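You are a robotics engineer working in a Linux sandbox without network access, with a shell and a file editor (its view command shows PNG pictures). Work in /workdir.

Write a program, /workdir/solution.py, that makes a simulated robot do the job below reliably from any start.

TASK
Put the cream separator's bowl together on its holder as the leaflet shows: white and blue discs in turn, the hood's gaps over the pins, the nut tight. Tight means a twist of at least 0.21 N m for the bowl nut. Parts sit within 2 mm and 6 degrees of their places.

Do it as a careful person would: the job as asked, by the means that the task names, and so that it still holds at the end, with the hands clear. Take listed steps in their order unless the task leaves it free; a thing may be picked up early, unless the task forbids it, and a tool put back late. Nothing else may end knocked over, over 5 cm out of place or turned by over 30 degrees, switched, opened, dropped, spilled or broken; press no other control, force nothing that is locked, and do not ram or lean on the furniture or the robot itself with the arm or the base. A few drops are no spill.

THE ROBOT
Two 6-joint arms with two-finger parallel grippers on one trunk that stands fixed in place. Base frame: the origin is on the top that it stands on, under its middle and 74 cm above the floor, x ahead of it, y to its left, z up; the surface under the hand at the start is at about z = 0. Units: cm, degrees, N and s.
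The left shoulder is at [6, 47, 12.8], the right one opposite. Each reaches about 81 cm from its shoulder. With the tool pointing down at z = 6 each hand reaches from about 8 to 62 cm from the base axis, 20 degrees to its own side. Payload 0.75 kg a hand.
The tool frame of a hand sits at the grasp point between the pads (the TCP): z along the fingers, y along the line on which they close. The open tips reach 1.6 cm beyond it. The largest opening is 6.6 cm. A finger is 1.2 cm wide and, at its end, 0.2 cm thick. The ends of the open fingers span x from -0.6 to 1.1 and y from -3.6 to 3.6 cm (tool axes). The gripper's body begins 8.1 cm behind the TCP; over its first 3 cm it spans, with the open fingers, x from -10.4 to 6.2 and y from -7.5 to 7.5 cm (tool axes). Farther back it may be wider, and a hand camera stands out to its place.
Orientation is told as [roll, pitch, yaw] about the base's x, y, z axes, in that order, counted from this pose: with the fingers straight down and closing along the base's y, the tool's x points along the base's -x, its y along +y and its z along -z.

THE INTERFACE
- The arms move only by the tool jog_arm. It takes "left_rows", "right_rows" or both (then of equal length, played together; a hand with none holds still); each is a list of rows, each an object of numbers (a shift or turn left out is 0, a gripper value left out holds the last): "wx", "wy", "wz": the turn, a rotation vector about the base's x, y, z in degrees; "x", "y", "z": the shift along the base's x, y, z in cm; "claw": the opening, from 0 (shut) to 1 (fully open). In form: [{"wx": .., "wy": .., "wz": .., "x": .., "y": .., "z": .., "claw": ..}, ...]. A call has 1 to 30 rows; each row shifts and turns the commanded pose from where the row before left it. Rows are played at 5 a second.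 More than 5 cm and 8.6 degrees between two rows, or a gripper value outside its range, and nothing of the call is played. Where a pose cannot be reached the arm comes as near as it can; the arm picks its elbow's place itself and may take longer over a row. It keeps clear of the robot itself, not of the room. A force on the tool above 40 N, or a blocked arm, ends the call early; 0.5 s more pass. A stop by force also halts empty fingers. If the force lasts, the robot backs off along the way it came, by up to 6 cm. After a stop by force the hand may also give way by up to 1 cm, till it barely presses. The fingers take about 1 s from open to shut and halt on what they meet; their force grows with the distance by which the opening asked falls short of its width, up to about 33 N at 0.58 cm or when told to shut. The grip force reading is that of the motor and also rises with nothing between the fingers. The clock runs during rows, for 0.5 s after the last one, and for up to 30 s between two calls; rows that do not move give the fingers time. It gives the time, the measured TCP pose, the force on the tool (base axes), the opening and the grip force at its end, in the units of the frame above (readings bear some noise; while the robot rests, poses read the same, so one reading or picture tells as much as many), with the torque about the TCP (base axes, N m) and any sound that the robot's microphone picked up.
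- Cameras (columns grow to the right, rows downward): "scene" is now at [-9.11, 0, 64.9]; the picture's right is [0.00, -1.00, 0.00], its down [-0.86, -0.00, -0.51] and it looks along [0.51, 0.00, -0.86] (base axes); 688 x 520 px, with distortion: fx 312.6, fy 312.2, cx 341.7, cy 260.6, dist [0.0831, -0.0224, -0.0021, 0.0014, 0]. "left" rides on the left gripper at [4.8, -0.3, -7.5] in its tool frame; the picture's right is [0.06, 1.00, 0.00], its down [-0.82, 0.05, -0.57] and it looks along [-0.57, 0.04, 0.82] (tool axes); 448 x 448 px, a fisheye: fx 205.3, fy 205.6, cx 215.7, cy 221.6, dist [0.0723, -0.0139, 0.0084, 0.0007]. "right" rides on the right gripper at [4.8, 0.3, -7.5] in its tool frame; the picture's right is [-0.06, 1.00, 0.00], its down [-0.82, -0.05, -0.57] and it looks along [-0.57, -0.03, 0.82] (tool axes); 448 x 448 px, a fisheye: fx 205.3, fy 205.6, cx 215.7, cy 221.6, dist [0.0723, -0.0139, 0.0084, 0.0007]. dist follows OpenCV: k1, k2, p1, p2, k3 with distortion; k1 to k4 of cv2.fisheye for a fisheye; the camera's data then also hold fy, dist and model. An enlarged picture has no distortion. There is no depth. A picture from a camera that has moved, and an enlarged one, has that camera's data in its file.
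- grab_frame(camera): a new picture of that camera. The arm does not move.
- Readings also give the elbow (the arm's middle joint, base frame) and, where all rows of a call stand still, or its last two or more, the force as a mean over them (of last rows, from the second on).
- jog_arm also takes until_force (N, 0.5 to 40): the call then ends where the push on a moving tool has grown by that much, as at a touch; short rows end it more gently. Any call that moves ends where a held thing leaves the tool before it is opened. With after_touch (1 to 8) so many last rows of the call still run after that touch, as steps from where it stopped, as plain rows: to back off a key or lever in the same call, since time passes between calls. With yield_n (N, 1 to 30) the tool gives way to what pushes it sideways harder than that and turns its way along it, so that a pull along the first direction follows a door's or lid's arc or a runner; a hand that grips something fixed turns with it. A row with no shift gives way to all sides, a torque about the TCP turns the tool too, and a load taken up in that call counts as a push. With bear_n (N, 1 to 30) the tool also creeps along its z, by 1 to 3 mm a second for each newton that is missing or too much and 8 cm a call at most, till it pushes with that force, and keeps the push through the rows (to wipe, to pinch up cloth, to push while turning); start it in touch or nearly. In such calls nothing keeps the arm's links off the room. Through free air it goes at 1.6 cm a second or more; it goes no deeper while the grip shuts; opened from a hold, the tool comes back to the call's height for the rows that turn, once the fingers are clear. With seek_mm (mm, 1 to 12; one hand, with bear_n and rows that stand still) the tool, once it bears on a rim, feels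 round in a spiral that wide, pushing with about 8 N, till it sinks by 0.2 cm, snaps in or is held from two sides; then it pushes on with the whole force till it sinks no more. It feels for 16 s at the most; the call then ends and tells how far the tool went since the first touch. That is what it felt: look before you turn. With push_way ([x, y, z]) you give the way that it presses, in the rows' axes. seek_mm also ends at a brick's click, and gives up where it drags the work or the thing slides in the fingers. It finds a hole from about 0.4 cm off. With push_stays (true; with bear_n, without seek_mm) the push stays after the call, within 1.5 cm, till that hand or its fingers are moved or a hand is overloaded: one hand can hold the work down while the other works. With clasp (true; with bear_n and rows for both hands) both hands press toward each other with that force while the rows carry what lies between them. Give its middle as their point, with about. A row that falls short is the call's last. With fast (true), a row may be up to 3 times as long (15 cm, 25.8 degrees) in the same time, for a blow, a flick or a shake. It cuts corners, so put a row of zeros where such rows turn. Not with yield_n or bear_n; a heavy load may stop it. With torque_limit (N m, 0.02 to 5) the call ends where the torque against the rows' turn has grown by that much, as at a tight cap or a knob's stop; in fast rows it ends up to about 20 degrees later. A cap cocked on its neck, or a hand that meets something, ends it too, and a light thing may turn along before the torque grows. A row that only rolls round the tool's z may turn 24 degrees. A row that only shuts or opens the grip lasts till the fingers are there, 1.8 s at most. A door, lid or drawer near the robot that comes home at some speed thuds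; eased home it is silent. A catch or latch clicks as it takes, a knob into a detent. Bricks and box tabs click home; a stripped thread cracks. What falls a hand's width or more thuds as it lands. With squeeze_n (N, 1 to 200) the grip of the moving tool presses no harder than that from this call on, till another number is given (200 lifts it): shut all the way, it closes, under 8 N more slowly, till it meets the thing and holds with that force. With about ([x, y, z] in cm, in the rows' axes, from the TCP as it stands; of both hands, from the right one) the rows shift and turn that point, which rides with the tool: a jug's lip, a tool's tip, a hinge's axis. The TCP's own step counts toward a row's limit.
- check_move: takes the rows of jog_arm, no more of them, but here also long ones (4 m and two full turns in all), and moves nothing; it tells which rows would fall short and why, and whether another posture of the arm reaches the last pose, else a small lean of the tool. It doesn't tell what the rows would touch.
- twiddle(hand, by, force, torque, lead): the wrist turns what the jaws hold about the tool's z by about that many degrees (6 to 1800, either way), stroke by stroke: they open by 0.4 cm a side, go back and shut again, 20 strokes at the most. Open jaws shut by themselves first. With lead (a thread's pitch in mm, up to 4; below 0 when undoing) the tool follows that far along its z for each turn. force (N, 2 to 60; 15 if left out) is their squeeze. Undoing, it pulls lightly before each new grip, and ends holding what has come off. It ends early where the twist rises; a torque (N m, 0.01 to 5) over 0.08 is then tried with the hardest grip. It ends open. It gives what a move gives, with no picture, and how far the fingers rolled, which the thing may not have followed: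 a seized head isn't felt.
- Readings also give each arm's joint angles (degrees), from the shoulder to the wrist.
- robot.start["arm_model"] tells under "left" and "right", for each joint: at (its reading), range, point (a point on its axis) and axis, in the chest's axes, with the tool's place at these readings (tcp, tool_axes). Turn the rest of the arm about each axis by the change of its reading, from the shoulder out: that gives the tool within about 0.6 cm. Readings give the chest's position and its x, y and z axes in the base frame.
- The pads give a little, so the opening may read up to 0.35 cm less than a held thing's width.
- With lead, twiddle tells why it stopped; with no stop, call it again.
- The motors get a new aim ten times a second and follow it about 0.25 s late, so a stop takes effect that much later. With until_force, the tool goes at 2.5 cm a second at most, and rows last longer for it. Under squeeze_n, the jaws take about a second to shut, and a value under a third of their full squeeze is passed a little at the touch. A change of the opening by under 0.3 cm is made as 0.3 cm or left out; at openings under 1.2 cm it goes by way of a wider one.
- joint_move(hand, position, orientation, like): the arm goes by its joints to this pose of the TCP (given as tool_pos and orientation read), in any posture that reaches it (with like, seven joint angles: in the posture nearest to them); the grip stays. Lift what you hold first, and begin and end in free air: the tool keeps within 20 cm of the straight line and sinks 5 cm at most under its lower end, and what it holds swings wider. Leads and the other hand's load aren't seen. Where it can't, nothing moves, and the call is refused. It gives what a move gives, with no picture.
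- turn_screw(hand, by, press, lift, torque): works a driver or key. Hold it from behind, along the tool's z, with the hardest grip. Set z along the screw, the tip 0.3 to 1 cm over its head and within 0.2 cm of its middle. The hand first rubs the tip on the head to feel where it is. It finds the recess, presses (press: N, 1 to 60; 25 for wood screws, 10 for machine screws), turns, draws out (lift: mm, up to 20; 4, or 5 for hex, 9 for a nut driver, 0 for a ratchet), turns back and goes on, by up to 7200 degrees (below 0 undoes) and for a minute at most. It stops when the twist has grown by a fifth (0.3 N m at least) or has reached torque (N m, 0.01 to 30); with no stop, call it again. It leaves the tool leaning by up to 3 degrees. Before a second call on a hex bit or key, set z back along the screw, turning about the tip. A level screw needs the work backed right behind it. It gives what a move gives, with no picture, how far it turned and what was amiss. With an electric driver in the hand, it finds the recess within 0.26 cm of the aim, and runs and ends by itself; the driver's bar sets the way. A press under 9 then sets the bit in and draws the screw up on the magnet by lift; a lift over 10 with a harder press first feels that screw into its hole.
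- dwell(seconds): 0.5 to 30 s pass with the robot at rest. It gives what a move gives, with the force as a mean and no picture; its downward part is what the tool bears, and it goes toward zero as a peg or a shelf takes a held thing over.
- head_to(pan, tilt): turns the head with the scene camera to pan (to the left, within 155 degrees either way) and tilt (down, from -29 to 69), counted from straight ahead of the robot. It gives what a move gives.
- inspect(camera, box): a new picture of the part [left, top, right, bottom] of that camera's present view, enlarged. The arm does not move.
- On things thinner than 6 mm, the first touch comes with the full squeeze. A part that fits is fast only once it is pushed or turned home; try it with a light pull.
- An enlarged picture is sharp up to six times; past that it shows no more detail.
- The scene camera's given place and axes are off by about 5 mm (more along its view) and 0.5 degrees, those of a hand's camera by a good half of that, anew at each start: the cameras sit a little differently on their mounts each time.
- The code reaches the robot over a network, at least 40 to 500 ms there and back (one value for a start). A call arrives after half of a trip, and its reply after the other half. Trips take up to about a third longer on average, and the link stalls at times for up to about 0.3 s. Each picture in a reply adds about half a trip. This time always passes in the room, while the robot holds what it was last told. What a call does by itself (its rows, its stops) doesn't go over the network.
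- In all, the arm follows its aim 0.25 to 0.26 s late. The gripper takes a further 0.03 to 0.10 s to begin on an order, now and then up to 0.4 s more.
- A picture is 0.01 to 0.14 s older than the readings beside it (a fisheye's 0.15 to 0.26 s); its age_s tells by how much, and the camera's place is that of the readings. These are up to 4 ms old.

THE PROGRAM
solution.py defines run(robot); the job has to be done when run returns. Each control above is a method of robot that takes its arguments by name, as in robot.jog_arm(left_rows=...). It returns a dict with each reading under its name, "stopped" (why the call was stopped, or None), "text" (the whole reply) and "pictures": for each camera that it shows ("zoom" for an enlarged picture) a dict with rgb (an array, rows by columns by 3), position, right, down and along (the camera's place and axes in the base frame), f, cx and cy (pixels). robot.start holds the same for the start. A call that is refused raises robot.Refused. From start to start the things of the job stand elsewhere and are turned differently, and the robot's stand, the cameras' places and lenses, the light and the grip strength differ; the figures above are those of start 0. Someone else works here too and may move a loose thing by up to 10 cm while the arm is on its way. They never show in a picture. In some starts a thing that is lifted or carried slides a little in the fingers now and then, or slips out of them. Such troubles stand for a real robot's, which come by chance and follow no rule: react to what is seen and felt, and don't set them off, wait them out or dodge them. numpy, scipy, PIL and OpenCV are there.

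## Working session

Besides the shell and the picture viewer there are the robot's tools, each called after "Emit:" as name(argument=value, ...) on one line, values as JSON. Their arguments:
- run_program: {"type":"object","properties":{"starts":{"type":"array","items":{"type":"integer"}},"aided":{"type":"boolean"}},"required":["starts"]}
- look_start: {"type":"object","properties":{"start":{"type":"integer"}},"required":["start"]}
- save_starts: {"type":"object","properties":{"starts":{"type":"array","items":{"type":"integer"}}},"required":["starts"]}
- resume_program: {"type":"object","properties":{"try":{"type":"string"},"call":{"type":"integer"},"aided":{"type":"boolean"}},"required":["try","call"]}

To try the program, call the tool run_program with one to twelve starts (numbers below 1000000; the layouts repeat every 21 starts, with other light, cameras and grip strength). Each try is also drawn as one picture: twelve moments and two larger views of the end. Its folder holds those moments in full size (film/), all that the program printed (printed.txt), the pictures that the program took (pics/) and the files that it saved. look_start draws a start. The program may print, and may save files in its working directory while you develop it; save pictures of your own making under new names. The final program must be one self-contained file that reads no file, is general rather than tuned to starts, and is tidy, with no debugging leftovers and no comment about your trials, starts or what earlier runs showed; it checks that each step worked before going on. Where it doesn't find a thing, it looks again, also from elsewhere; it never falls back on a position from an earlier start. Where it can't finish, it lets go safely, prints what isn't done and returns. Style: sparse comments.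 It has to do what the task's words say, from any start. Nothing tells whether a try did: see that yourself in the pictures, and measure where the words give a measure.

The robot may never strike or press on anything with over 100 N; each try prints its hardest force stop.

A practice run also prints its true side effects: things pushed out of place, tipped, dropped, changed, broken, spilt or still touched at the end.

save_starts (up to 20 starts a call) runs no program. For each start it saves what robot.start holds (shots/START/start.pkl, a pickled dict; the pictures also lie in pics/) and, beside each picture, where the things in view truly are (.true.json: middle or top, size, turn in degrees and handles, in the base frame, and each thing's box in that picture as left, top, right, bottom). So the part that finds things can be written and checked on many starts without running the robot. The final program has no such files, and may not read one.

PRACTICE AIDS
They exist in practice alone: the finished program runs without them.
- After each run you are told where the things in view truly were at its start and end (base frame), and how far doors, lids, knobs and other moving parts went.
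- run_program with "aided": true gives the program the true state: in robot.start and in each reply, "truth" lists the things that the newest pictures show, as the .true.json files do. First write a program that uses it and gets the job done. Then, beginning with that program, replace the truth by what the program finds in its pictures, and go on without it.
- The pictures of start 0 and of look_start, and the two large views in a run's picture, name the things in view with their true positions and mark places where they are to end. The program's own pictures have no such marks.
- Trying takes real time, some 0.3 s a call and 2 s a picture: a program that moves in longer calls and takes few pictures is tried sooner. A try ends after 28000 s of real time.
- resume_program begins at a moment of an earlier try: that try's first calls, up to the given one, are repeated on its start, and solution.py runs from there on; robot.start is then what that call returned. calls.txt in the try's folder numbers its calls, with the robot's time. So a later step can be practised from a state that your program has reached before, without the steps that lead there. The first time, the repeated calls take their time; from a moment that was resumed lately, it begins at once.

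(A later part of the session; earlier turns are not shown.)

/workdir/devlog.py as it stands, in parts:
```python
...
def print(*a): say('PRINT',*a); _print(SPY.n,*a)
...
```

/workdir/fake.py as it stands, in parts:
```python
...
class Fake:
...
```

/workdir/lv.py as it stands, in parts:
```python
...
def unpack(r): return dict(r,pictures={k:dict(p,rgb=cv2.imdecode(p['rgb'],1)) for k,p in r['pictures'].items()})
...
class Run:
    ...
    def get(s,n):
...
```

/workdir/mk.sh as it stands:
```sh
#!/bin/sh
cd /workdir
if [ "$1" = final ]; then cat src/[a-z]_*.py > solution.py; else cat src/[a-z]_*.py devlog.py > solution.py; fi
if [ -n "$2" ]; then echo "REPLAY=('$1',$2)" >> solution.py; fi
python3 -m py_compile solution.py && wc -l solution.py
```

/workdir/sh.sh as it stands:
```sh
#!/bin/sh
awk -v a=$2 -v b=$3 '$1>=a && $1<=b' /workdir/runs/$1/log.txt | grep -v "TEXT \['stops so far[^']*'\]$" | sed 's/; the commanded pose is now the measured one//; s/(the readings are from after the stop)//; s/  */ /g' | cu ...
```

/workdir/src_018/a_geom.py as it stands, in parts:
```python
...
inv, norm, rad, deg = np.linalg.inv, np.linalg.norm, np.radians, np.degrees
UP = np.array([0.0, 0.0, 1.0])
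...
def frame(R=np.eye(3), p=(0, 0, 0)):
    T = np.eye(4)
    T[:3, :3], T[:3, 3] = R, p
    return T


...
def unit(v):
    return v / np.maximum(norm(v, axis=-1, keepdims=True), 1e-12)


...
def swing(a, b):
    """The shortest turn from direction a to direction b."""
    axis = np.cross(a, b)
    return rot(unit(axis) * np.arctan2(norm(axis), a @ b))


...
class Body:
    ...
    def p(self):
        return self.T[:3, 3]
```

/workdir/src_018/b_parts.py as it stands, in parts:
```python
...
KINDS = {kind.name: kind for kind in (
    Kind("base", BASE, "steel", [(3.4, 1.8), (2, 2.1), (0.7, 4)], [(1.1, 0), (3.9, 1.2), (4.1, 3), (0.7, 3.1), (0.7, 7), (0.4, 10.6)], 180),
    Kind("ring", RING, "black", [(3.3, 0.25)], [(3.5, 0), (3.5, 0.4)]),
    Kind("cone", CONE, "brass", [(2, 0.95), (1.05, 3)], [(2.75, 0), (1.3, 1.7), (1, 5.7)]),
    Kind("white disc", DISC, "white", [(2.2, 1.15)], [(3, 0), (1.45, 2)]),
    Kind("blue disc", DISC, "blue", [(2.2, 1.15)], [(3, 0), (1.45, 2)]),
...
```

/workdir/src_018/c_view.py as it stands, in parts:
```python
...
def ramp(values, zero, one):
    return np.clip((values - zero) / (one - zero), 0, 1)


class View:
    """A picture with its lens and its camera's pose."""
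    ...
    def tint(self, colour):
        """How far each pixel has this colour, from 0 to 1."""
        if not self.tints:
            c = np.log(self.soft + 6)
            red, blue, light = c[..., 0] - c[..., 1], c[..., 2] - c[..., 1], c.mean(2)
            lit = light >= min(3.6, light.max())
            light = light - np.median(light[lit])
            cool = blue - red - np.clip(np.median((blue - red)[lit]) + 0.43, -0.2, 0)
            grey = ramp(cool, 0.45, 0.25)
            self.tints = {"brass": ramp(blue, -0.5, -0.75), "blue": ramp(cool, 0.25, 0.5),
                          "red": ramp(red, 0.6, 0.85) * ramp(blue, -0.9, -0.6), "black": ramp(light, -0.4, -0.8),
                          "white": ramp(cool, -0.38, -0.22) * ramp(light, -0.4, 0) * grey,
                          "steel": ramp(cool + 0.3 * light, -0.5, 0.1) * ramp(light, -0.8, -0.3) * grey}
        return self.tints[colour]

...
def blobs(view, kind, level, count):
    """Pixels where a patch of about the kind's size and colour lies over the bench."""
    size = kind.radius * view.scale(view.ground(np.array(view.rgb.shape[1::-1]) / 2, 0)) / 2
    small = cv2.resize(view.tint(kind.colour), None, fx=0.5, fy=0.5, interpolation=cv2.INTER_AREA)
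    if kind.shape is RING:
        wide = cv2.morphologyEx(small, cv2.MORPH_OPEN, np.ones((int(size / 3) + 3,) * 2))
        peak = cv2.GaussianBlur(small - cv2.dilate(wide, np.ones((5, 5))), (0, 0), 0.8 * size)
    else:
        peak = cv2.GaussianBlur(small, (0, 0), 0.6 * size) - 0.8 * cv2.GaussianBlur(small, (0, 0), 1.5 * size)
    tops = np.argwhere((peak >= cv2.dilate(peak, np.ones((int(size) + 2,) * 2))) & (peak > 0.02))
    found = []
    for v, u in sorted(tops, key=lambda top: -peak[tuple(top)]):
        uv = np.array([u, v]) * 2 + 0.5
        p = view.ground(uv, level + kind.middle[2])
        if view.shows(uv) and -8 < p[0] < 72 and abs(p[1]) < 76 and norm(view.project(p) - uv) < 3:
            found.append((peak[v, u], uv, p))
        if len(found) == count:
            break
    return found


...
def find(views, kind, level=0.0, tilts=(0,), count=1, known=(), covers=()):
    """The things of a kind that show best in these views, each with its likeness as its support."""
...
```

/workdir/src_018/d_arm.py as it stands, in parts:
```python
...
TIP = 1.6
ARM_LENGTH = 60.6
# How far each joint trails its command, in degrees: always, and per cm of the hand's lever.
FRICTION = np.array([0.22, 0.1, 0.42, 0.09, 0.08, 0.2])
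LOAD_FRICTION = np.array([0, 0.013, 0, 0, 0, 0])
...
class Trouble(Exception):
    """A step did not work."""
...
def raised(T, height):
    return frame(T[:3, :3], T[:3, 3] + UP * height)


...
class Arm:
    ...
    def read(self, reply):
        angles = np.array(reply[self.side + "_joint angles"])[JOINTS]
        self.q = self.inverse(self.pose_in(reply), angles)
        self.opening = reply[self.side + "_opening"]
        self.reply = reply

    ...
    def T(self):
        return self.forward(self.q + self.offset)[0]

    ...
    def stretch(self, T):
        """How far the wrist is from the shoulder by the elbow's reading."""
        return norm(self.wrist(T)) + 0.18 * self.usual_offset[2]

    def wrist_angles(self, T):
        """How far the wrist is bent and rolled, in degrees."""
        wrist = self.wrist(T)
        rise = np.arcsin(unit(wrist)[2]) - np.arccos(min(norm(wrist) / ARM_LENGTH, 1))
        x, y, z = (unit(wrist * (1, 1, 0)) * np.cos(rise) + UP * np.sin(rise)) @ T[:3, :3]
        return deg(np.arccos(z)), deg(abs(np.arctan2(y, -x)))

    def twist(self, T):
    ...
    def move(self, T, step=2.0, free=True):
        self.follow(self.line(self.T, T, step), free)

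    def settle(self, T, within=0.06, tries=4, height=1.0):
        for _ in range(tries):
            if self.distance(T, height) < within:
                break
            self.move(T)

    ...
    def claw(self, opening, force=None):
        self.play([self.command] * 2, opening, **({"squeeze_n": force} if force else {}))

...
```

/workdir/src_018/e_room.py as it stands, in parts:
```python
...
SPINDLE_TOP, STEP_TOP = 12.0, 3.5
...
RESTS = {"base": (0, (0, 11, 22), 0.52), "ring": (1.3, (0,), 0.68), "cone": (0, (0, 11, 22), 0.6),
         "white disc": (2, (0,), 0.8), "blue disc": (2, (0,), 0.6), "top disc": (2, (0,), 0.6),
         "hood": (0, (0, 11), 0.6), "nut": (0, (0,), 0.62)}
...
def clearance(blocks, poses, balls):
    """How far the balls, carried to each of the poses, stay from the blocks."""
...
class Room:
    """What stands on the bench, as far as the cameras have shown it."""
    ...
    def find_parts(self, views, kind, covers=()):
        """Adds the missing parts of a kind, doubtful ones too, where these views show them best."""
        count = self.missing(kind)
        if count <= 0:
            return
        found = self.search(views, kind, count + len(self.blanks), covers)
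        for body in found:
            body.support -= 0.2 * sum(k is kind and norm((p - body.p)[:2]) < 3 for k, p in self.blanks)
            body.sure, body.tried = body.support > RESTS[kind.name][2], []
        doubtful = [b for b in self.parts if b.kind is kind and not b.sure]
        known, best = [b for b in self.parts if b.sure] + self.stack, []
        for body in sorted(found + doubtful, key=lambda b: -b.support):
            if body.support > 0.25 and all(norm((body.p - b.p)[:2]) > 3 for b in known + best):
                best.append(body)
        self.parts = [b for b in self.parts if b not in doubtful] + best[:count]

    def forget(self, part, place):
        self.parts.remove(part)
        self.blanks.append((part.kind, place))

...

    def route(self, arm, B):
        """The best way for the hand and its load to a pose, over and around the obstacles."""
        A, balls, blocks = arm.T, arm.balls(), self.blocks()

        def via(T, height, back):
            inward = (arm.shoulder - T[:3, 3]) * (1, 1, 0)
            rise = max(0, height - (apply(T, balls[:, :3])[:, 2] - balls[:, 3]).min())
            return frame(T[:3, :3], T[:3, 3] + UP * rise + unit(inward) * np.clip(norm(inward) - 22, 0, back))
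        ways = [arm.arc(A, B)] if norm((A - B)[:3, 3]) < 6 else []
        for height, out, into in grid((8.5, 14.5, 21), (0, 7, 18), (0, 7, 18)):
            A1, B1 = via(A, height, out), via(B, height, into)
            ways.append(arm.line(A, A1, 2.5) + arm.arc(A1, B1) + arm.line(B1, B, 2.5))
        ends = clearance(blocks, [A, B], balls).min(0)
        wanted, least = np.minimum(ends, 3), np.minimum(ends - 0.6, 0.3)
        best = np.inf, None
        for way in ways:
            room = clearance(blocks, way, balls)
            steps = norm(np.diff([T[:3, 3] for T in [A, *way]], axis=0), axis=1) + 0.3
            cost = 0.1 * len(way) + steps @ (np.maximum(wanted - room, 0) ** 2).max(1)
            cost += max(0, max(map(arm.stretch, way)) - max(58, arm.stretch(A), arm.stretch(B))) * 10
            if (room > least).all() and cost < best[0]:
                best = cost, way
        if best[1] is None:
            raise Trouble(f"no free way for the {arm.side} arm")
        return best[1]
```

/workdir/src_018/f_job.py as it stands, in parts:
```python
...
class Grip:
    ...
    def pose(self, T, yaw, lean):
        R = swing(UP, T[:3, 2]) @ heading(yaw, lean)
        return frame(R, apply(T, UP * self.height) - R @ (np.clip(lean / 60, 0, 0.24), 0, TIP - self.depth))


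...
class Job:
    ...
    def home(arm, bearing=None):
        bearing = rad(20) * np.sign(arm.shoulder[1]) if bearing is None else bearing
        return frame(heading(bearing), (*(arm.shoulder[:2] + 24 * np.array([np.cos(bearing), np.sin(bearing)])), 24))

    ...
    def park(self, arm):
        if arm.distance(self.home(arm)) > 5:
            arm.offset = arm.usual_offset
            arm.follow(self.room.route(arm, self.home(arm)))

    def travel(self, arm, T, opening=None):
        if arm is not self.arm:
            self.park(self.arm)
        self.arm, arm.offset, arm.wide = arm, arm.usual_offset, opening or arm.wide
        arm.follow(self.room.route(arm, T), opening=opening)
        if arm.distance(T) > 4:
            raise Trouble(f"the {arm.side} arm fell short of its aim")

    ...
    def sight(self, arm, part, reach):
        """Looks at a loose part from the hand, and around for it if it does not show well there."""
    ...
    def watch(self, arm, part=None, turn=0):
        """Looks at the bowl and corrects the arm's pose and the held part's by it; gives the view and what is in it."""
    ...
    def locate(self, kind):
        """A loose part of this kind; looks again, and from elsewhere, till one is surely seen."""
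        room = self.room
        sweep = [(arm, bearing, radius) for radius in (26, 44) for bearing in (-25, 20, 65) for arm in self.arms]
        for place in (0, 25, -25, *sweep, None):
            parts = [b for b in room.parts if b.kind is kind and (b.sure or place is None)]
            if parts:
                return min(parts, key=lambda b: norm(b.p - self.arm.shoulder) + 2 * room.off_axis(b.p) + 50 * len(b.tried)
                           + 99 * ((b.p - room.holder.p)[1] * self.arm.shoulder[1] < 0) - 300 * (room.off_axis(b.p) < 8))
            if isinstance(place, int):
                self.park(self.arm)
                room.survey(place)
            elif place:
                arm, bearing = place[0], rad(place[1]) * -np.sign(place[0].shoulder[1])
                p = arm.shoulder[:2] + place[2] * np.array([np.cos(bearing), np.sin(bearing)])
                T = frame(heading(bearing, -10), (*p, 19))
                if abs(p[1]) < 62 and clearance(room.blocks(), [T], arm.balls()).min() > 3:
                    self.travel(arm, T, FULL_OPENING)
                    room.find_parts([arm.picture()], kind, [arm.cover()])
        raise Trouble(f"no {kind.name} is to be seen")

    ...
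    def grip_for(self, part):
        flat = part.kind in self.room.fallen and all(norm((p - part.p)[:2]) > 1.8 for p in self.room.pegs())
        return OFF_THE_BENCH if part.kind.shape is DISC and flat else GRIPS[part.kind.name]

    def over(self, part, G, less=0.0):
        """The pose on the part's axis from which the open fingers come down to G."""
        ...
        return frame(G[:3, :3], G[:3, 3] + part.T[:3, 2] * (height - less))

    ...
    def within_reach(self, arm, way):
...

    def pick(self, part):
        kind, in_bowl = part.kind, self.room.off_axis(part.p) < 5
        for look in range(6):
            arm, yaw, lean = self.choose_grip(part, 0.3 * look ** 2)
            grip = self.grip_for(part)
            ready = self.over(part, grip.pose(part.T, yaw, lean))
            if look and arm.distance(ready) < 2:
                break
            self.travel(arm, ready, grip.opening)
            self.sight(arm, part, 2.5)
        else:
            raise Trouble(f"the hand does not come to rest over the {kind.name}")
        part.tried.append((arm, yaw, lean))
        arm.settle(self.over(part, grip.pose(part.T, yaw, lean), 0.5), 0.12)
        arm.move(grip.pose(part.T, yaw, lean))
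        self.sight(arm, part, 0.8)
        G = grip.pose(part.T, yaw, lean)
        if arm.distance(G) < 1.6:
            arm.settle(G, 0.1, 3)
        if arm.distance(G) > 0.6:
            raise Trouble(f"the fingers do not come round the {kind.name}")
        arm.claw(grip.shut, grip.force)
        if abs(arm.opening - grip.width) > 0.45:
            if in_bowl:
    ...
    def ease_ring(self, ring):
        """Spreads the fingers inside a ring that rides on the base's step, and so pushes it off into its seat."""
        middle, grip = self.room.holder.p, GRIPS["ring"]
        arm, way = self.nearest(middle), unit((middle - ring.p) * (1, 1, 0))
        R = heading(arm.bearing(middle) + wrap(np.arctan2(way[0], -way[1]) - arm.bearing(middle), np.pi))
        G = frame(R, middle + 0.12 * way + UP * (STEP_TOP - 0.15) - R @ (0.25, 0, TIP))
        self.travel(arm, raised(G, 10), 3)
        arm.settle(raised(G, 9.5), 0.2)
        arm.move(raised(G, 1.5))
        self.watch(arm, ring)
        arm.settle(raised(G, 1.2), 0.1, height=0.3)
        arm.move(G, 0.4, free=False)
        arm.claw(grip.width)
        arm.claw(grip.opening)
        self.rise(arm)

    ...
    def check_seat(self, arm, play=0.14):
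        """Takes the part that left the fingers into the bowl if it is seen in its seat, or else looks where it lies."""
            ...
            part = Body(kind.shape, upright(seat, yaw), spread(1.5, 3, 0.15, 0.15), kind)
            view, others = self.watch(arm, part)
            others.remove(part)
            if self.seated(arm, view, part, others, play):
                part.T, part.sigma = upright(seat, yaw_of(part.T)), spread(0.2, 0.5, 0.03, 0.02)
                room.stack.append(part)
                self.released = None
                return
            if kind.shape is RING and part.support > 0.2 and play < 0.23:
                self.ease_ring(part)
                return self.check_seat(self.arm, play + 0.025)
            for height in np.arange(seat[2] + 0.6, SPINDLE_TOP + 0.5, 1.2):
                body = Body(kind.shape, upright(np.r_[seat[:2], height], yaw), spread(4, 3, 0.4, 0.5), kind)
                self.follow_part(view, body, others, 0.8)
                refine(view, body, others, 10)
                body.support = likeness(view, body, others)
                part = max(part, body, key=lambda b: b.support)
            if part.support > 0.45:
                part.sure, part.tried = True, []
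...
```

View /workdir/runs/018_start48/film.png

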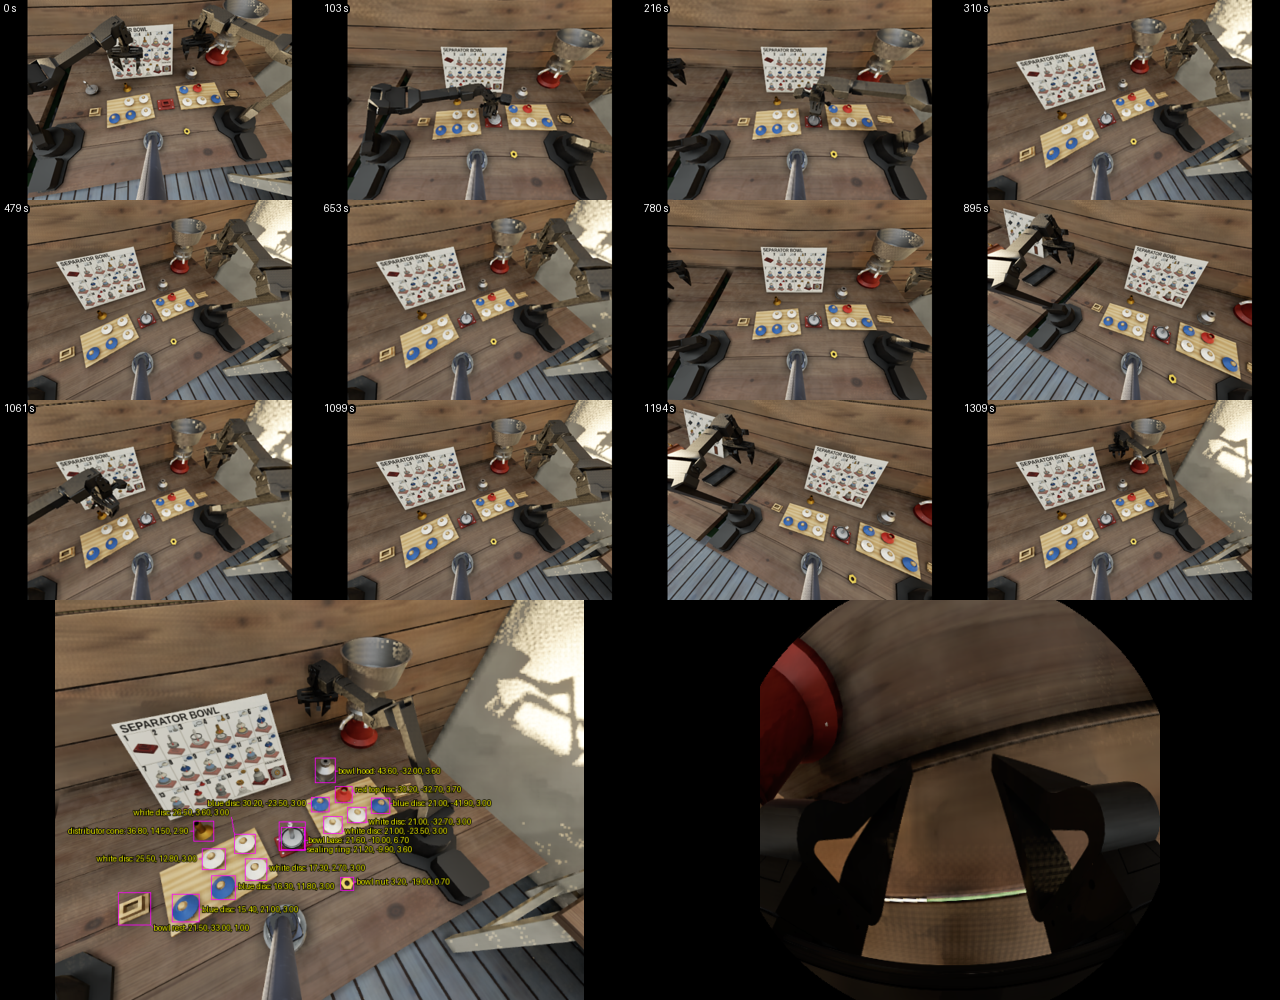

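```bash
cd /workdir && export OMP_NUM_THREADS=1 && ./sh.sh 018_start52 20 140 230 | head -70; cat fake.py
```

```text
20 50s CHECK left hand would fall short: row 26 (row 26: the arm would meet the robot's body; short by 0.5 cm and 0.0 degrees; no clear posture reaches the last pose from here; it does with the tool turned by [-14.0, 5.0, 0.0] deg
20 50s unreachable left 31 [56. 53.] [17.51 56.25 6.36]
21 50s grip base left twist 1 lean 5
25 60s sight 2.5 base s0.78 L0.68 [17.11 55.5 -0.38] y67 t0.1 true [17.4, 55.6, 5.3] err [-0.29 -0.09 -0.38] y-113 t0
26 60s grip base left twist 23 lean 5
29 64s sight 2.5 base s0.79 L0.73 [17.05 55.53 -0.41] y67 t0.1 true [17.4, 55.6, 5.3] err [-0.35 -0.05 -0.41] y-113 t0
30 64s grip base left twist 22 lean 5
33 69s sight 0.8 base s0.78 L0.80 [17.04 55.5 -0.37] y67 t0.4 true [17.4, 55.6, 5.3] err [-0.36 -0.07 -0.37] y-113 t0
34 70s claw 0.0 1.29 25.1
38 76s picked 0.0 ('base s0.00 L0.00 [17.03 55.48 2.29] y67 t0.2 true [17.4, 55.6, 5.3] err [-0.37 -0.1 2.29] y-113 t0', array([ 0.54, -0.07, 6.4 ]))
38 76s PRINT Setback: FAULT dropped base at [17.03 55.48 2.29]
42 79s claw 3.5 3.51 0.1
44 80s PRINT Setback: the base is not in its seat
46 84s claw 3.5 3.51 0.1
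47 84s CHECK left hand would fall short: row 9 (row 9: the arm would meet the robot's body; short by 0.4 cm and 0.0 degrees; no clear posture reaches the last pose from here; it does with the tool turned by [-14.0, 5.0, 0.0] degre
47 84s unreachable left 31 [56. 51.] [17.54 56.36 6.2 ]
48 84s CHECK left hand would fall short: row 17 (row 17: the arm would meet the robot's body; short by 0.5 cm and 0.0 degrees; no clear posture reaches the last pose from here; it does with the tool turned by [-12.0, 9.0, -3.0] de
48 84s unreachable left -30 [55. 50.] [17.44 56.48 6.2 ]
49 84s grip base left twist 1 lean 5
52 87s sight 2.5 base s0.78 L0.62 [17.68 56.56 -0.42] y70 t0.1 true [18.0, 56.7, 5.3] err [-0.32 -0.13 -0.42] y-110 t0
53 87s CHECK left hand would fall short: row 12 (row 12: the arm would meet the robot's body; short by 0.4 cm and 0.0 degrees; no clear posture reaches the last pose from here; it does with the tool turned by [-13.0, -6.0, -3.0] d
53 87s unreachable left 31 [55. 51.] [17.63 56.42 6.09]
54 87s grip base left twist 1 lean 5
57 92s sight 0.8 base s0.64 L0.68 [17.64 56.5 -0.36] y70 t0.5 true [18.0, 56.7, 5.3] err [-0.34 -0.16 -0.36] y-110 t0
58 94s claw 0.0 1.29 25.1
61 96s picked 1.29 ('base s0.69 L0.73 [17.55 56.48 3.5 ] y70 t0.4 true [17.9, 56.6, 9.2] err [-0.32 -0.12 -0.4 ] y-110 t0', array([0.5 , 0.08, 6.45]))
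65 107s watch#64 seen 67 sup 0.87 jump 0.1 [ 0.08 -0.04 -0.04] | held base s0.72 L0.68 [26.51 5.3 3.93] y-90 t0.4 true [26.7, 5.1, 9.2] err [-0.15 0.2 0.03] y90 t1
70 112s watch#70 seen 77 sup 0.79 jump 0.1 [ 0.08 -0.07 -0.04] | held base s0.63 L0.67 [26.22 5.21 3.16] y-90 t0.5 true [26.4, 5.0, 8.5] err [-0.14 0.23 -0.04] y90 t1
73 115s watch#73 seen 75 sup 0.81 jump 0.1 [ 0.09 -0.05 -0.04] | held base s0.67 L0.69 [26.43 5.33 3.07] y-90 t0.2 true [26.5, 5.1, 8.4] err [-0.08 0.23 -0.03] y90 t0
75 118s watch#75 seen 89 sup 0.78 jump 0.1 [ 0.11 -0.07 -0.05] | held base s0.63 L0.68 [26.42 5.13 1.41] y-90 t0.2 true [26.5, 4.9, 6.7] err [-0.09 0.25 0.01] y90 t0
75 118s lowered to 1.00 (0, 0, 0): 1.41 [0.2, 0.4, 6.4]
77 121s claw 3.5 3.47 0.0
79 123s watch#79 seen 81 sup 0.65 jump 0.1 [ 0.28 -0.01 0.27]
80 123s seated False base s0.56 L0.56 [26.65 5.05 1.72] y-90 t2.5 true [26.5, 4.9, 6.7] err [0.04 0.35 0.32] y90 t0 sup 0.368
80 123s PRINT Setback: the base is not in its seat
82 129s claw 3.5 3.47 0.0
83 129s grip base left twist 4 lean 15
86 133s sight 2.5 base s0.72 L0.65 [26.46 5.25 1.42] y-90 t0.1 true [26.5, 4.9, 6.7] err [-0.04 0.35 0.02] y90 t0
87 133s grip base left twist 4 lean 15
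90 138s sight 0.8 base s0.61 L0.63 [26.44 5.29 1.38] y-89 t1.0 true [26.5, 4.9, 6.7] err [-0.02 0.3 -0.02] y90 t0
93 142s claw 0.0 1.29 25.1
96 144s picked 1.29 ('base s0.71 L0.67 [26.45 5.23 8.42] y-89 t1.2 true [26.6, 4.8, 13.7] err [-0.11 0.33 0.02] y90 t1', array([1.44, 0.05, 6.23]))
99 147s watch#98 seen 71 sup 0.69 jump 0.1 [-0.07 0.01 0.01] | held base s0.72 L0.68 [26.19 5.34 4.09] y-90 t0.2 true [26.3, 5.0, 9.4] err [-0.1 0.33 -0.01] y89 t0
102 150s watch#102 seen 83 sup 0.71 jump 0.1 [-0.07 0.02 0.03] | held base s0.60 L0.67 [26.42 5.22 3.15] y-90 t0.2 true [26.6, 4.9, 8.4] err [-0.17 0.31 0.05] y90 t1
104 153s watch#104 seen 108 sup 0.65 jump 0.0 [ 0.06 0.02 -0.02] | held base s0.62 L0.67 [26.55 5.27 1.36] y-89 t1.0 true [26.6, 4.9, 6.7] err [-0.01 0.29 -0.04] y90 t0
104 153s lowered to 1.00 (0, 0, 0): 1.36 [0.0, 1.2, 10.3]
106 155s claw 3.5 3.47 0.1
108 157s watch#108 seen 84 sup 0.80 jump 0.0 [ 0.11 -0.14 -0.1 ]
109 157s seated True base s0.59 L0.59 [26.53 5.1 1.34] y-90 t0.0 true [26.5, 4.9, 6.7] err [ 0.04 0.2 -0.06] y90 t0 sup 0.6929347826086957
110 157s grip ring right twist -6 lean 20
114 171s sight 2.5 ring s0.83 L0.83 [ 39.19 -37.13 1.34] y-0 t1.1 true [39.1, -37.5, 1.5] err [0.09 0.37 0.04] y-111 t0
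115 171s grip ring right twist -7 lean 20
118 175s sight 0.8 ring s0.86 L0.85 [ 39.13 -37.14 1.38] y-0 t1.1 true [39.1, -37.4, 1.5] err [0.03 0.26 0.08] y-111 t0
122 180s claw 6.0 5.66 0.1
124 182s picked 5.69 ('ring s0.88 L0.94 [ 38.91 -37.16 5.09] y1 t0.9 true [38.9, -37.5, 5.3] err [ 0.01 0.34 -0.01] y-111 t1', array([0.56, 0.05, 1.73]))
127 192s watch#127 seen 301 sup 0.61 jump 0.0 [ 0.02 -0.01 0.05] | held ring s0.82 L0.93 [26.54 5.16 13.5 ] y58 t0.5 true [26.7, 4.9, 13.7] err [-0.16 0.26 -0. ] y-54 t1
129 194s watch#129 seen 311 sup 0.59 jump 0.1 [0.02 0.03 0.1 ] | held ring s0.80 L0.93 [26.58 5.29 13.11] y58 t0.3 true [26.7, 5.0, 13.3] err [-0.12 0.29 0.01] y-54 t1
131 197s watch#131 seen 445 sup 0.45 jump 0.1 [-0.01 -0. 0.01] | held ring s0.85 L0.90 [26.39 5.08 4.55] y58 t0.3 true [26.5, 5.0, 4.8] err [-0.11 0.09 -0.05] y-54 t1
131 197s lowered to 4.90 0: 4.55 [1.6, 1.8, 3.1]
132 197s watch#132 seen 444 sup 0.47 jump 0.1 [-0.02 0. 0.01] | held ring s0.84 L0.89 [26.38 5.09 4.55] y58 t0.3 true [26.5, 4.9, 4.8] err [-0.12 0.19 -0.05] y-54 t1
137 202s watch#137 seen 462 sup 0.64 jump 0.0 [-0.01 -0.01 0.13] | held ring s0.80 L0.91 [26.51 5.28 5.08] y58 t0.6 true [26.7, 5.1, 5.2] err [-0.19 0.18 0.08] y-54 t1
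"""kinematic stand-in, to exercise the control flow"""
import sys,random,time,traceback
import lv,dev,lay
from dev import *
n=int(sys.argv[1]); noise=float(sys.argv[2]); random.seed(int(sys.argv[3]) if len(sys.argv)>3 else 0)
L=pickle.load(open(f'runs/011_start{n}/log.pkl','rb')); R14=lv.Run('014_start0')
hand=lv.unpack(R14.calls[R14.pic(400)]['r'])['pictures']; hand=list(hand.values())[0]; zoom=lv.unpack(R14.calls[409]['r'])['pictures']['zoom']
rooms=pickle.load(open('rooms.pkl','rb'))
class Fake:
    Refused=KeyError
    def __init__(s):
        s.start=L[0]['r']; s.r=dict(s.start,stopped=None,text=''); s.K={k:Arm(s,k) for k in('left','right')}; s.cmd={k:a.command for k,a in s.K.items()}; s.n=0; s.rows=0; s.turned=0
    def jog_arm(s,left_rows=None,right_rows=None,**o):
        k='left' if left_rows else 'right'; rows=left_rows or right_rows; a=s.K[k]; s.n+=1; assert len(rows)<=30; s.rows+=len(rows); s.r=dict(s.r,stopped=None)
        for r in rows:
            st=np.array([r.get(x,0) for x in('wx','wy','wz','x','y','z')]); assert norm(st[:3])<=8.6 and norm(st[3:])<=5,st
            s.cmd[k]=nudged(s.cmd[k],np.r_[rad(st[:3]),st[3:]]); q=a.inverse(s.cmd[k],a.q); m,h=a.band(a.q); a.q=np.clip(a.q,q-m-h,q-m+h)
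            if 'claw' in r:
                s.r[k+'_opening']=r['claw']*6.6
                if 'squeeze_n' in o: s.r[k+'_opening']=WIDTH[0]
            if 'torque_limit' in o: s.turned+=norm(st[:3])
        if (a.q<RANGE[k][:,0]).any() or (a.q>RANGE[k][:,1]).any(): print('   LIMIT',k,a.q)
        if 'torque_limit' in o and s.turned>2000: s.r['stopped']='torque'
        s.r[k+'_wrist_torque']=[0,0,.1 if s.turned<2000 else .7]
        T=a.forward(a.q)[0]; s.r[k+'_tool_pos']=T[:3,3]; s.r[k+'_orientation']=Rotation.from_matrix(T[:3,:3]@DOWN).as_euler('xyz',degrees=True)
        q=np.zeros(7); q[JOINTS]=a.q; s.r[k+'_joint angles']=q
        if random.random()<noise*.05: s.r['stopped']='noise'; s.cmd[k]=T
        if s.r['stopped']: s.cmd[k]=T
        return s.r
    def check_move(s,**k): assert len(list(k.values())[0])<=30; return dict(text='would fall short' if random.random()<noise else '')
    def grab_frame(s,camera): return dict(pictures={camera:hand})
    def inspect(s,camera,box): return dict(pictures={'zoom':zoom})
    def head_to(s,**k): pass
WIDTH=[0]; RANGE={k:np.array(L[0]['r']['arm_model'][k]['range'])[JOINTS] for k in('left','right')}
def ffit(view,bodies,*a,**k):
    for b in bodies:
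        b.support,b.seen=(0.9 if random.random()>noise*.3 else 0),100
        if b.kind: WIDTH[0]=GRIPS[b.kind.name].width if b.kind.name in GRIPS else 0
        if b.kind and b.kind.name=='nut' and F.turned>2000: b.T[2,3]=10.8
dev.fit=ffit; dev.shift_ring=dev.shift_body=dev.shift_camera=dev.turn_body=lambda *a,**k:None
dev.likeness=lambda *a: .9 if random.random()>noise else .1
def ffind(views,kind,level=0,tilts=0,count=1,known=(),covers=()):
    out=[]
    for k,T,sure in rooms[n]['parts']:
        if k==kind.name and all(norm(T[:2,3]-b.p[:2])>2 for b in known) and random.random()>noise: b=Body(kind.shape,T.copy(),kind=kind); b.support=.9; out.append(b)
    if kind is HOLDER_KIND: b=Body(HOLDER,rooms[n]['holder'],kind=kind); b.support=.9; out=[b]
    return out[:count]
dev.find=ffind
Room.find_machine=lambda s,w: Body(MACHINE,rooms[n]['machine']); Room.find_leaflet=lambda s,w: Body(LEAFLET,rooms[n]['leaflet'])
Room.enlarged=lambda s,w,p:w
_cg=Job.choose_grip
def cg(s,part,habit):
    r=_cg(s,part,habit); G=s.grip_for(part).pose(part.T,*r[1:])
    if not habit and 'disc' not in part.kind.name and not noise: print('  ',part.kind.name,part.p[:2],r[0].side,'twist %.0f lean %d bend %.0f roll %.0f'%(deg(r[0].twist(G)),r[2],*r[0].wrist_angles(G)),r[0].inverse(G,r[0].inverse(r[0].arc(r[0].T,G)[len(r[0].arc(r[0].T,G))//2],r[0].q)).round())
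    return r
Job.choose_grip=cg
F=Fake(); t0=time.time(); dev.run(F); print(n,'calls',F.n,'rows',F.rows,'cpu %.0f'%(time.time()-t0))
```

```bash
cd /workdir && export OMP_NUM_THREADS=1 && python3 - <<'E'
def sub(path,a,b):
    s=open(path).read(); assert s.count(a)==1,(path,a,s.count(a)); open(path,'w').write(s.replace(a,b))
V,A,R,J='src/c_view.py','src/d_arm.py','src/e_room.py','src/f_job.py'
sub(V,'''            grey = ramp(cool, 0.45, 0.25)
            self.tints = {"brass": ramp(blue, -0.5, -0.75), "blue": ramp(cool, 0.25, 0.5),
''','''            grey, glare = ramp(cool, 0.45, 0.25), ramp(self.soft[..., 1], 215, 250)
            self.tints = {"brass": ramp(blue - 0.45 * glare, -0.5, -0.75), "blue": ramp(cool, 0.25, 0.5),
''')
sub(V,'-8 < p[0] < 72','-8 < p[0] < 64')
sub(A,'''    def wrist_angles(self, T):
        """How far the wrist is bent and rolled, in degrees."""
        wrist = self.wrist(T)
        rise = np.arcsin(unit(wrist)[2]) - np.arccos(min(norm(wrist) / ARM_LENGTH, 1))
        x, y, z = (unit(wrist * (1, 1, 0)) * np.cos(rise) + UP * np.sin(rise)) @ T[:3, :3]
        return deg(np.arccos(z)), deg(abs(np.arctan2(y, -x)))
''','''    def forearm(self, T):
        """The wrist's frame at this pose of the tool, with z from the elbow to the wrist."""
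        wrist = self.wrist(T)
        rise = np.arcsin(unit(wrist)[2]) - np.arccos(min(norm(wrist) / ARM_LENGTH, 1))
        return frame(swing(UP, unit(wrist * (1, 1, 0)) * np.cos(rise) + UP * np.sin(rise)), self.shoulder + wrist)

    def wrist_angles(self, T):
        """How far the wrist is bent and rolled, in degrees."""
        x, y, z = self.forearm(T)[:3, 2] @ T[:3, :3]
        return deg(np.arccos(z)), deg(abs(np.arctan2(y, -x)))
''')
sub(A,'''ARM_LENGTH = 60.6
''','''ARM_LENGTH = 60.6
FOREARM_BALLS = np.array([(0, 0, -z, 3) for z in range(0, 31, 5)])
''')
sub(R,'''    def route(self, arm, B):
        """The best way for the hand and its load to a pose, over and around the obstacles."""
        A, balls, blocks = arm.T, arm.balls(), self.blocks()
''','''    def route(self, arm, B, anyhow=False):
        """The best way to a pose, over and around the obstacles; with anyhow, even one that is not quite free."""
        A, balls, blocks = arm.T, arm.balls(), self.blocks()
''')
sub(R,'''        wanted, least = np.minimum(ends, 3), np.minimum(ends - 0.6, 0.3)
        best = np.inf, None
        for way in ways:
            room = clearance(blocks, way, balls)
            steps = norm(np.diff([T[:3, 3] for T in [A, *way]], axis=0), axis=1) + 0.3
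            cost = 0.1 * len(way) + steps @ (np.maximum(wanted - room, 0) ** 2).max(1)
            cost += max(0, max(map(arm.stretch, way)) - max(58, arm.stretch(A), arm.stretch(B))) * 10
            if (room > least).all() and cost < best[0]:
                best = cost, way
        if best[1] is None:
            raise Trouble(f"no free way for the {arm.side} arm")
        return best[1]''','''        wanted, least = np.minimum(ends, 3), np.minimum(ends - 0.6, 0.3)
        rated = []
        for way in ways:
            room = clearance(blocks, way, balls)
            steps = norm(np.diff([T[:3, 3] for T in [A, *way]], axis=0), axis=1) + 0.3
            cost = 0.1 * len(way) + steps @ (np.maximum(wanted - room, 0) ** 2).max(1)
            cost += max(0, max(map(arm.stretch, way)) - max(58, arm.stretch(A), arm.stretch(B))) * 10
            rated.append((cost, (room > least).all(), way))
        rated.sort(key=lambda r: r[0])
        for _, free, way in rated:
            if free and clearance(blocks, [arm.forearm(T) for T in way], FOREARM_BALLS).min() > 0:
                return way
        if anyhow:
            return rated[0][2]
        raise Trouble(f"no free way for the {arm.side} arm")''')
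sub(R,'''            body.support -= 0.2 * sum(k is kind and norm((p - body.p)[:2]) < 3 for k, p in self.blanks)
            body.sure, body.tried = body.support > RESTS[kind.name][2], []
''','''            blanks = [tried for k, p, tried in self.blanks if k is kind and norm((p - body.p)[:2]) < 3]
            body.support -= 0.2 * len(blanks)
            body.sure, body.tried = body.support > RESTS[kind.name][2], list(blanks[-1]) if blanks else []
''')
sub(R,'self.blanks.append((part.kind, place))','self.blanks.append((part.kind, place, part.tried))')
sub(J,'self.room.route(arm, self.home(arm)))','self.room.route(arm, self.home(arm), anyhow=True))')
sub(J,'''clearance(room.blocks(), [T], arm.balls()).min() > 3:''','''clearance(room.blocks(), [T], arm.balls()).min() > 3 and self.within_reach(arm, [T]):''')
sub(J,'''            grip = self.grip_for(part)
            ready = self.over(part, grip.pose(part.T, yaw, lean))
''','''            part.tried.append((arm, yaw, lean))
            grip = self.grip_for(part)
            ready = self.over(part, grip.pose(part.T, yaw, lean))
''')
sub(J,'''            self.sight(arm, part, 2.5)
''','''            self.sight(arm, part, 2.5)
            part.tried.pop()
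''')
sub(J,'''        part.tried.append((arm, yaw, lean))
        arm.settle(self.over''','''        arm.settle(self.over''')
sub(J,'''        G = frame(R, middle + 0.12 * way + UP * (STEP_TOP - 0.15) - R @ (0.25, 0, TIP))
        self.travel(arm, raised(G, 10), 3)
        arm.settle(raised(G, 9.5), 0.2)
        arm.move(raised(G, 1.5))
        self.watch(arm, ring)
        arm.settle(raised(G, 1.2), 0.1, height=0.3)
        arm.move(G, 0.4, free=False)
        arm.claw(grip.width)
        arm.claw(grip.opening)
''','''        G = frame(R, middle + UP * STEP_TOP - R @ (0.25, 0, TIP))
        self.travel(arm, raised(G, 10), 3)
        arm.settle(raised(G, 9.5), 0.2)
        arm.move(raised(G, 1.5))
        self.watch(arm, ring)
        arm.settle(raised(G, 1.2), 0.1, height=0.3)
        arm.claw(2.2)
        arm.move(raised(G, -0.15), 0.4, free=False)
        G[2, 3] = arm.T[2, 3] + 0.06
        arm.move(G, free=False)
        arm.claw(grip.width)
        arm.move(frame(R, G[:3, 3] + 0.25 * way), free=False)
        arm.claw(grip.opening)
''')
sub(J,'''part.support > 0.2 and play < 0.23:
                self.ease_ring(part)
                return self.check_seat(self.arm, play + 0.025)''','''part.support > 0.2 and play < 0.235:
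                self.ease_ring(part)
                return self.check_seat(self.arm, play + 0.017)''')
E
cat dev.py | head -20; ./mk.sh; python3 t30.py | head -12
cat > t33.py <<'E'
import sys
src=open('fake.py').read().replace("F=Fake();","""
_rt=Room.route; MIN=[99,None]
def rt(s,arm,B,anyhow=False):
    try: w=_rt(s,arm,B,anyhow)
    except Trouble: print('   noway',arm.side,B[:3,3]); raise
    c=clearance(s.blocks(),[arm.forearm(T) for T in w],FOREARM_BALLS).min()
    if c<MIN[0]: MIN[:]=c,arm.side,B[:3,3]
    return w
Room.route=rt
F=Fake();""")
exec(src); print('forearm min',MIN)
E
ls runs | grep 011_; for n in 3 9 10 16; do python3 t33.py $n 0; done
```

```text
import glob,pickle,json,sys
for _f in sorted(glob.glob('/workdir/src/[a-f]_*.py')): exec(compile(open(_f).read(),_f,'exec'))
from mont import mont
np.set_printoptions(precision=2,suppress=True,linewidth=170)
def draw(v,bodies,cover=(),z=2,gamma=.8,crop=None):
    im=cv2.resize((255*(v.rgb[...,::-1]/255.)**gamma).astype(np.uint8),None,fx=z,fy=z,interpolation=cv2.INTER_CUBIC)
    al=[]
    for b in bodies:
        X,D,E=v.outline(b,[*bodies,*cover])
        if not len(X): continue
        uv=v.project(apply(v.place(b),X)); al.append(uv)
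        for u in uv: cv2.circle(im,tuple(np.round(((u+.5)*z-.5)*8).astype(int)),6,(255,0,255) if b.held else (0,255,0),-1,cv2.LINE_AA,3)
    if crop is not None:
        c=(v.project(np.array(crop[0],float))*z).astype(int); h=crop[1]
        im=cv2.getRectSubPix(im,(2*h,2*h),(float(c[0]),float(c[1])))
    return im
def ori(o): return Rotation.from_euler('xyz',o,degrees=True).as_matrix()@np.diag([-1.,1,-1])
def shapefit(make,p0,obs,sig,reaches=(5,4,3,3,2,2,2),free=None):
    """obs: list of (view, fn(shape)->(bodies, index of body, camera sigma, cover))"""
    p=np.array(p0,float)
1825 solution.py
1107
0.5583348 018_start57 898 nut False left [166. 127.  67.]
0.5775688 018_start57 1073 nut False left [168. 132.  66.]
0.58448666 018_start57 675 nut False left [189. 152.  79.]
0.62084305 018_start57 843 nut False left [163. 128.  66.]
0.6359956 018_start57 615 nut False left [171. 131.  65.]
0.69384605 017_start45 10 cone False scene [105.  63.  26.]
0.6957562 018_start57 96 cone False left [89. 59. 29.]
0.7057085 018_start37 144 cone True left [111.  76.  32.]
0.7096613 014_start3 11 cone False scene [99. 68. 27.]
0.7151263 016_start31 138 cone True left [84. 57. 23.]
0.7168922 016_start31 10 cone False scene [84. 54. 20.]
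011_start10
011_start11
011_start15
011_start16
011_start17
011_start18
011_start2
011_start3
011_start5
011_start6
011_start7
011_start9
   base [25.01 53.81] left twist 0 lean 15 bend 45 roll 0 [-20. -32. 154.   0.  43.   0.]
   ring [ 21.19 -39.65] right twist -6 lean 10 bend 41 roll 7 [ 27. -29. 160.  -1.  39.   7.]
   cone [42.06 40.65] left twist 20 lean 20 bend 35 roll 8 [  5.   1. 127.  12.  34.   8.]
   hood [ 37.95 -27.35] right twist 18 lean 30 bend 43 roll 52 [ 18.   0. 124.  34.  43. -52.]
   nut [ 48.53 -36.24] right twist 55 lean 40 bend 46 roll 113 [  -3.   21.  114.   58.   46. -113.]
3 calls 261 rows 2367 cpu 18
forearm min [np.float64(6.851696114529624), 'right', array([ 48.23, -36.96,   7.  ])]
   base [25.93 44.01] left twist 9 lean 25 bend 38 roll 23 [ 15. -39. 160. -11.  36.  23.]
   ring [ 29.85 -55.19] right twist -1 lean 0 bend 48 roll 0 [-19.  -4. 138.   1.  47.   0.]
   cone [43.16 13.92] left twist 12 lean 30 bend 28 roll 26 [ 44.  19. 106. -15.  27.  26.]
   hood [ 32.25 -11.96] right twist -33 lean 20 bend 47 roll 49 [ 59.  11. 108. -17.  47.  50.]
   nut [ 10.29 -60.12] right twist 14 lean 0 bend 49 roll 14 [-72. -27. 160.  -0.  47. -14.]
9 calls 264 rows 2479 cpu 18
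forearm min [np.float64(3.5117487570525885), 'right', array([ 20.64, -10.72,  14.59])]
   base [16.55 55.74] left twist 30 lean 5 bend 61 roll 36 [-35. -40. 156.  -3.  60.  36.]
   ring [ 38.93 -37.65] right twist 14 lean 10 bend 40 roll 19 [ 14.   5. 127.   5.  39. -19.]
   cone [36.04 43.1 ] left twist 18 lean 20 bend 32 roll 3 [ -1. -11. 142.  19.  30.  -4.]
   hood [ 45.54 -18.3 ] right twist 24 lean 30 bend 37 roll 46 [ 30.  15. 105.  24.  36. -47.]
   nut [ 14.32 -33.21] right twist 4 lean 10 bend 40 roll 5 [ 58. -30. 162.   1.  38.  -5.]
10 calls 261 rows 2373 cpu 17
forearm min [np.float64(9.352232918526743), 'right', array([34.74, -7.46,  7.22])]
   base [31.39 37.07] left twist -49 lean 25 bend 46 roll 86 [  5. -13. 142.  32.  45. -87.]
   ring [ 19.04 -55.75] right twist -6 lean 0 bend 50 roll 5 [-35. -23. 155.   1.  48.   5.]
   cone [38.49 10.56] left twist 18 lean 30 bend 30 roll 42 [ 54.  18. 108. -26.  29.  43.]
   hood [ 31.31 -46.48] right twist 11 lean 20 bend 48 roll 49 [-22. -22. 146.  33.  47. -50.]
   nut [ 44.44 -35.15] right twist -16 lean 0 bend 56 roll 16 [ 17.  20. 105.   0.  55.  16.]
16 calls 271 rows 2558 cpu 20
forearm min [np.float64(7.2555555125010365), 'left', array([28.57, 55.22, 24.  ])]
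```

```bash
cd /workdir && export OMP_NUM_THREADS=1 && cat > t34.py <<'E'
from lv import *
import glob
TN={'cone':'distributor cone','nut':'bowl nut'}
for d in sorted(glob.glob('runs/01[678]_*')):
    run=d[5:]; R=Run(run)
    ns=[n for n,c in sorted(R.calls.items()) if c['name']=='inspect' and c['k']['camera']=='scene'][:6]
    views=[View(unpack(R.calls[n]['r'])['pictures']['zoom']) for n in ns]
    tr={t['name']:t for t in R.L[0]['r']['truth']}
    for n in ns:
        for t in R.calls[n]['r'].get('truth') or []: tr.setdefault(t['name'],t)
    o=[]
    for name in TN:
        lv_,tl,sure=RESTS[name]
        f=find(views,KINDS[name],lv_,tl,2)
        o.append(name+' '+' '.join('%.2f(%.1f)'%(b.support,norm((b.p-tr[TN[name]]['centre'])[:2])) for b in f))
    print(run,*o)
E
python3 t34.py
```

```text
016_start21 cone 0.79(0.1) 0.24(84.1) nut 0.93(1.0) 0.25(49.6)
016_start23 cone 0.84(0.9) 0.00(48.8) nut 0.93(1.5) 0.34(59.7)
016_start24 cone 0.77(1.4) 0.28(78.7) nut 0.91(1.6) 0.38(85.7)
016_start25 cone 0.79(0.7) 0.09(30.6) nut 0.82(0.3) 0.44(82.4)
016_start28 cone 0.85(0.7) 0.23(38.9) nut 0.92(0.5) 0.32(40.5)
016_start30 cone 0.77(0.5) 0.14(29.1) nut 0.37(94.1) 0.32(55.4)
016_start31 cone 0.82(0.5) 0.32(77.7) nut 0.93(0.5) 0.34(78.5)
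016_start32 cone 0.75(0.5) 0.00(63.4) nut 0.88(0.7) 0.37(86.2)
016_start36 cone 0.76(1.8) 0.35(60.2) nut 0.96(1.0) 0.36(69.3)
016_start37 cone 0.81(0.5) 0.26(45.6) nut 0.91(1.0) 0.33(46.5)
016_start38 cone 0.79(0.7) 0.10(32.3) nut 0.82(0.9) 0.47(85.9)
016_start39 cone 0.78(1.1) 0.16(77.2) nut 0.88(1.6) 0.50(56.5)
017_start25 cone 0.81(0.8) 0.06(30.7) nut 0.82(0.3) 0.48(82.3)
017_start32 cone 0.75(0.5) 0.02(15.6) nut 0.88(0.7) 0.37(86.3)
017_start37 cone 0.81(0.5) 0.24(45.4) nut 0.91(1.0) 0.33(26.2)
017_start38 cone 0.78(0.7) 0.03(19.9) nut 0.81(0.9) 0.45(85.9)
017_start42 cone 0.80(1.4) 0.24(84.9) nut 0.90(0.7) 0.33(86.1)
017_start44 cone 0.90(1.3) 0.00(40.0) nut 0.87(1.5) 0.43(58.4)
017_start45 cone 0.80(0.8) 0.00(15.4) nut 0.89(0.2) 0.30(77.1)
017_start49 cone 0.74(0.9) 0.26(21.2) nut 0.92(1.4) 0.35(39.6)
017_start51 cone 0.78(0.9) 0.02(70.9) nut 0.34(79.8) 0.26(93.3)
017_start52 cone 0.82(0.3) 0.32(78.1) nut 0.93(0.3) 0.40(79.1)
017_start56 cone 0.82(0.8) 0.24(72.3) nut 0.90(0.8) 0.36(72.1)
017_start57 cone 0.79(0.5) 0.34(62.6) nut 0.93(0.4) 0.36(69.0)
018_start37 cone 0.81(0.5) 0.24(45.4) nut 0.91(1.0) 0.32(46.0)
018_start38 cone 0.78(0.7) 0.03(19.9) nut 0.81(0.9) 0.45(85.9)
018_start43 cone 0.78(0.9) 0.01(42.2) nut 0.86(1.0) 0.33(38.6)
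018_start45 cone 0.80(0.8) 0.37(77.2) nut 0.89(0.2) 0.34(77.1)
018_start47 cone 0.81(1.2) 0.23(67.6) nut 0.90(0.8) 0.37(25.8)
018_start48 cone 0.79(1.4) 0.31(46.3) nut 0.93(1.1) 0.35(52.9)
018_start49 cone 0.79(0.9) 0.23(59.8) nut 0.91(1.4) 0.37(39.5)
018_start52 cone 0.82(0.3) 0.32(78.2) nut 0.93(0.3) 0.41(79.1)
018_start56 cone 0.81(0.8) 0.25(72.2) nut 0.89(0.8) 0.37(72.1)
018_start57 cone 0.77(0.5) 0.29(61.0) nut 0.93(0.4) 0.36(69.0)
```

```bash
cd /workdir && grep -h "Setback" runs/01[4-7]_*/printed.txt | sed 's/^[0-9]* //' | cut -c1-90 | sort | uniq -c | sort -rn; grep -l "left the fingers\|does not show in" runs/*/printed.txt; cat t29.py; python3 t29.py 017 | head -30
```

```text
     50 Setback: the ring lies out of reach
     30 Setback: the fingers do not come round the ring
     24 Setback: the ring is not in its seat
     12 Setback: the fingers missed the ring
      9 Setback: the ring is not where it was seen
      8 Setback: the white disc lies out of reach
      4 Setback: the nut is not where it was seen
      3 Setback: the white disc does not show in the fingers
      3 Setback: the base is not in its seat
      2 Setback: the white disc is not where it was seen
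      2 Setback: the right arm was stopped: stopped in row 3 (right hand): the force on the tool p
      2 Setback: the left arm fell short of its aim
      2 Setback: the fingers missed the nut
      2 Setback: the fingers do not come round the nut
      1 Setback: the white disc is not in its seat
      1 Setback: the ring has left the fingers
      1 Setback: the right arm was stopped: stopped in row 7 (right hand): the force on the tool p
      1 Setback: the right arm was stopped: stopped in row 6 (right hand): the force on the tool p
      1 Setback: the right arm was stopped: stopped in row 2 (right hand): the force on the tool p
      1 Setback: the nut is not in its seat
      1 Setback: the left arm was stopped: stopped in row 5 (left hand): the held thing left the t
      1 Setback: the left arm was stopped: stopped in row 3 (left hand): the held thing left the t
      1 Setback: the hood is not in its seat
      1 Setback: the hood does not go down to its seat
      1 Setback: the bowl does not look as it should
      1 Setback: the blue disc has left the fingers
      1 Setback: the base lies out of reach
      1 Setback: the base does not come over the bowl's middle
      1 Setback: no ring is to be seen
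runs/014_start9/printed.txt
runs/016_start25/printed.txt
runs/017_start44/printed.txt
runs/017_start45/printed.txt
# in-hand slides: change of the held pose between consecutive fits
from lv import *
import glob
for d in sorted(glob.glob(f'runs/{sys.argv[1]}_*')):
    R=Run(d.split('/')[1]); last=None; o=[]
    for n in sorted(R.fits):
        H=[b for f in R.fits[n] for b in f['bodies'] if b[2]]
        if not H: last=None; continue
        name,T=H[-1][:2]
        if last and last[0]==name:
            g=gap(T,last[1]); a=deg(np.arccos(min(1,T[:3,2]@last[1][:3,2])))
            if a>3.5 or norm(g[3:])>.4: o.append(f'{n}:{name} {a:.0f}deg {g[3:].round(1)}')
        last=name,T
    print(d[-2:],' | '.join(o))
25 40:base 7deg [-0.  -0.   1.9] | 93:ring 4deg [ 0.  -0.  -0.1] | 373:blue disc 4deg [-0.  -0.  -0.3]
32 
37 52:base 5deg [ 0.4  0.1 -0.2] | 61:base 4deg [ 0.3  0.  -0.2]
38 
42 
44 183:white disc 4deg [-0.   0.   0.1]
45 
49 
51 
52 42:base 5deg [-0.1 -0.  -0.1]
56 
57 
```

```bash
cd /workdir && export OMP_NUM_THREADS=1 && python3 fake.py 16 0.2 5 | tail -4; ./mk.sh && cat faults.py >> solution.py && cat >> solution.py <<'E'
RING_OFF=[.25,.3,.5,.8,1.3]; NDROPS=1
DROPS=[('white disc',2),('blue disc',2),('top disc',2),('nut',2),('white disc',2)]
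E
python3 -m py_compile solution.py; rm -rf src_019; cp -r src src_019
```

```text
Setback: the nut does not show on the spindle
Setback: the nut does not show on the spindle
Setback: the nut does not show on the spindle
16 calls 414 rows 3461 cpu 33
1825 solution.py
```

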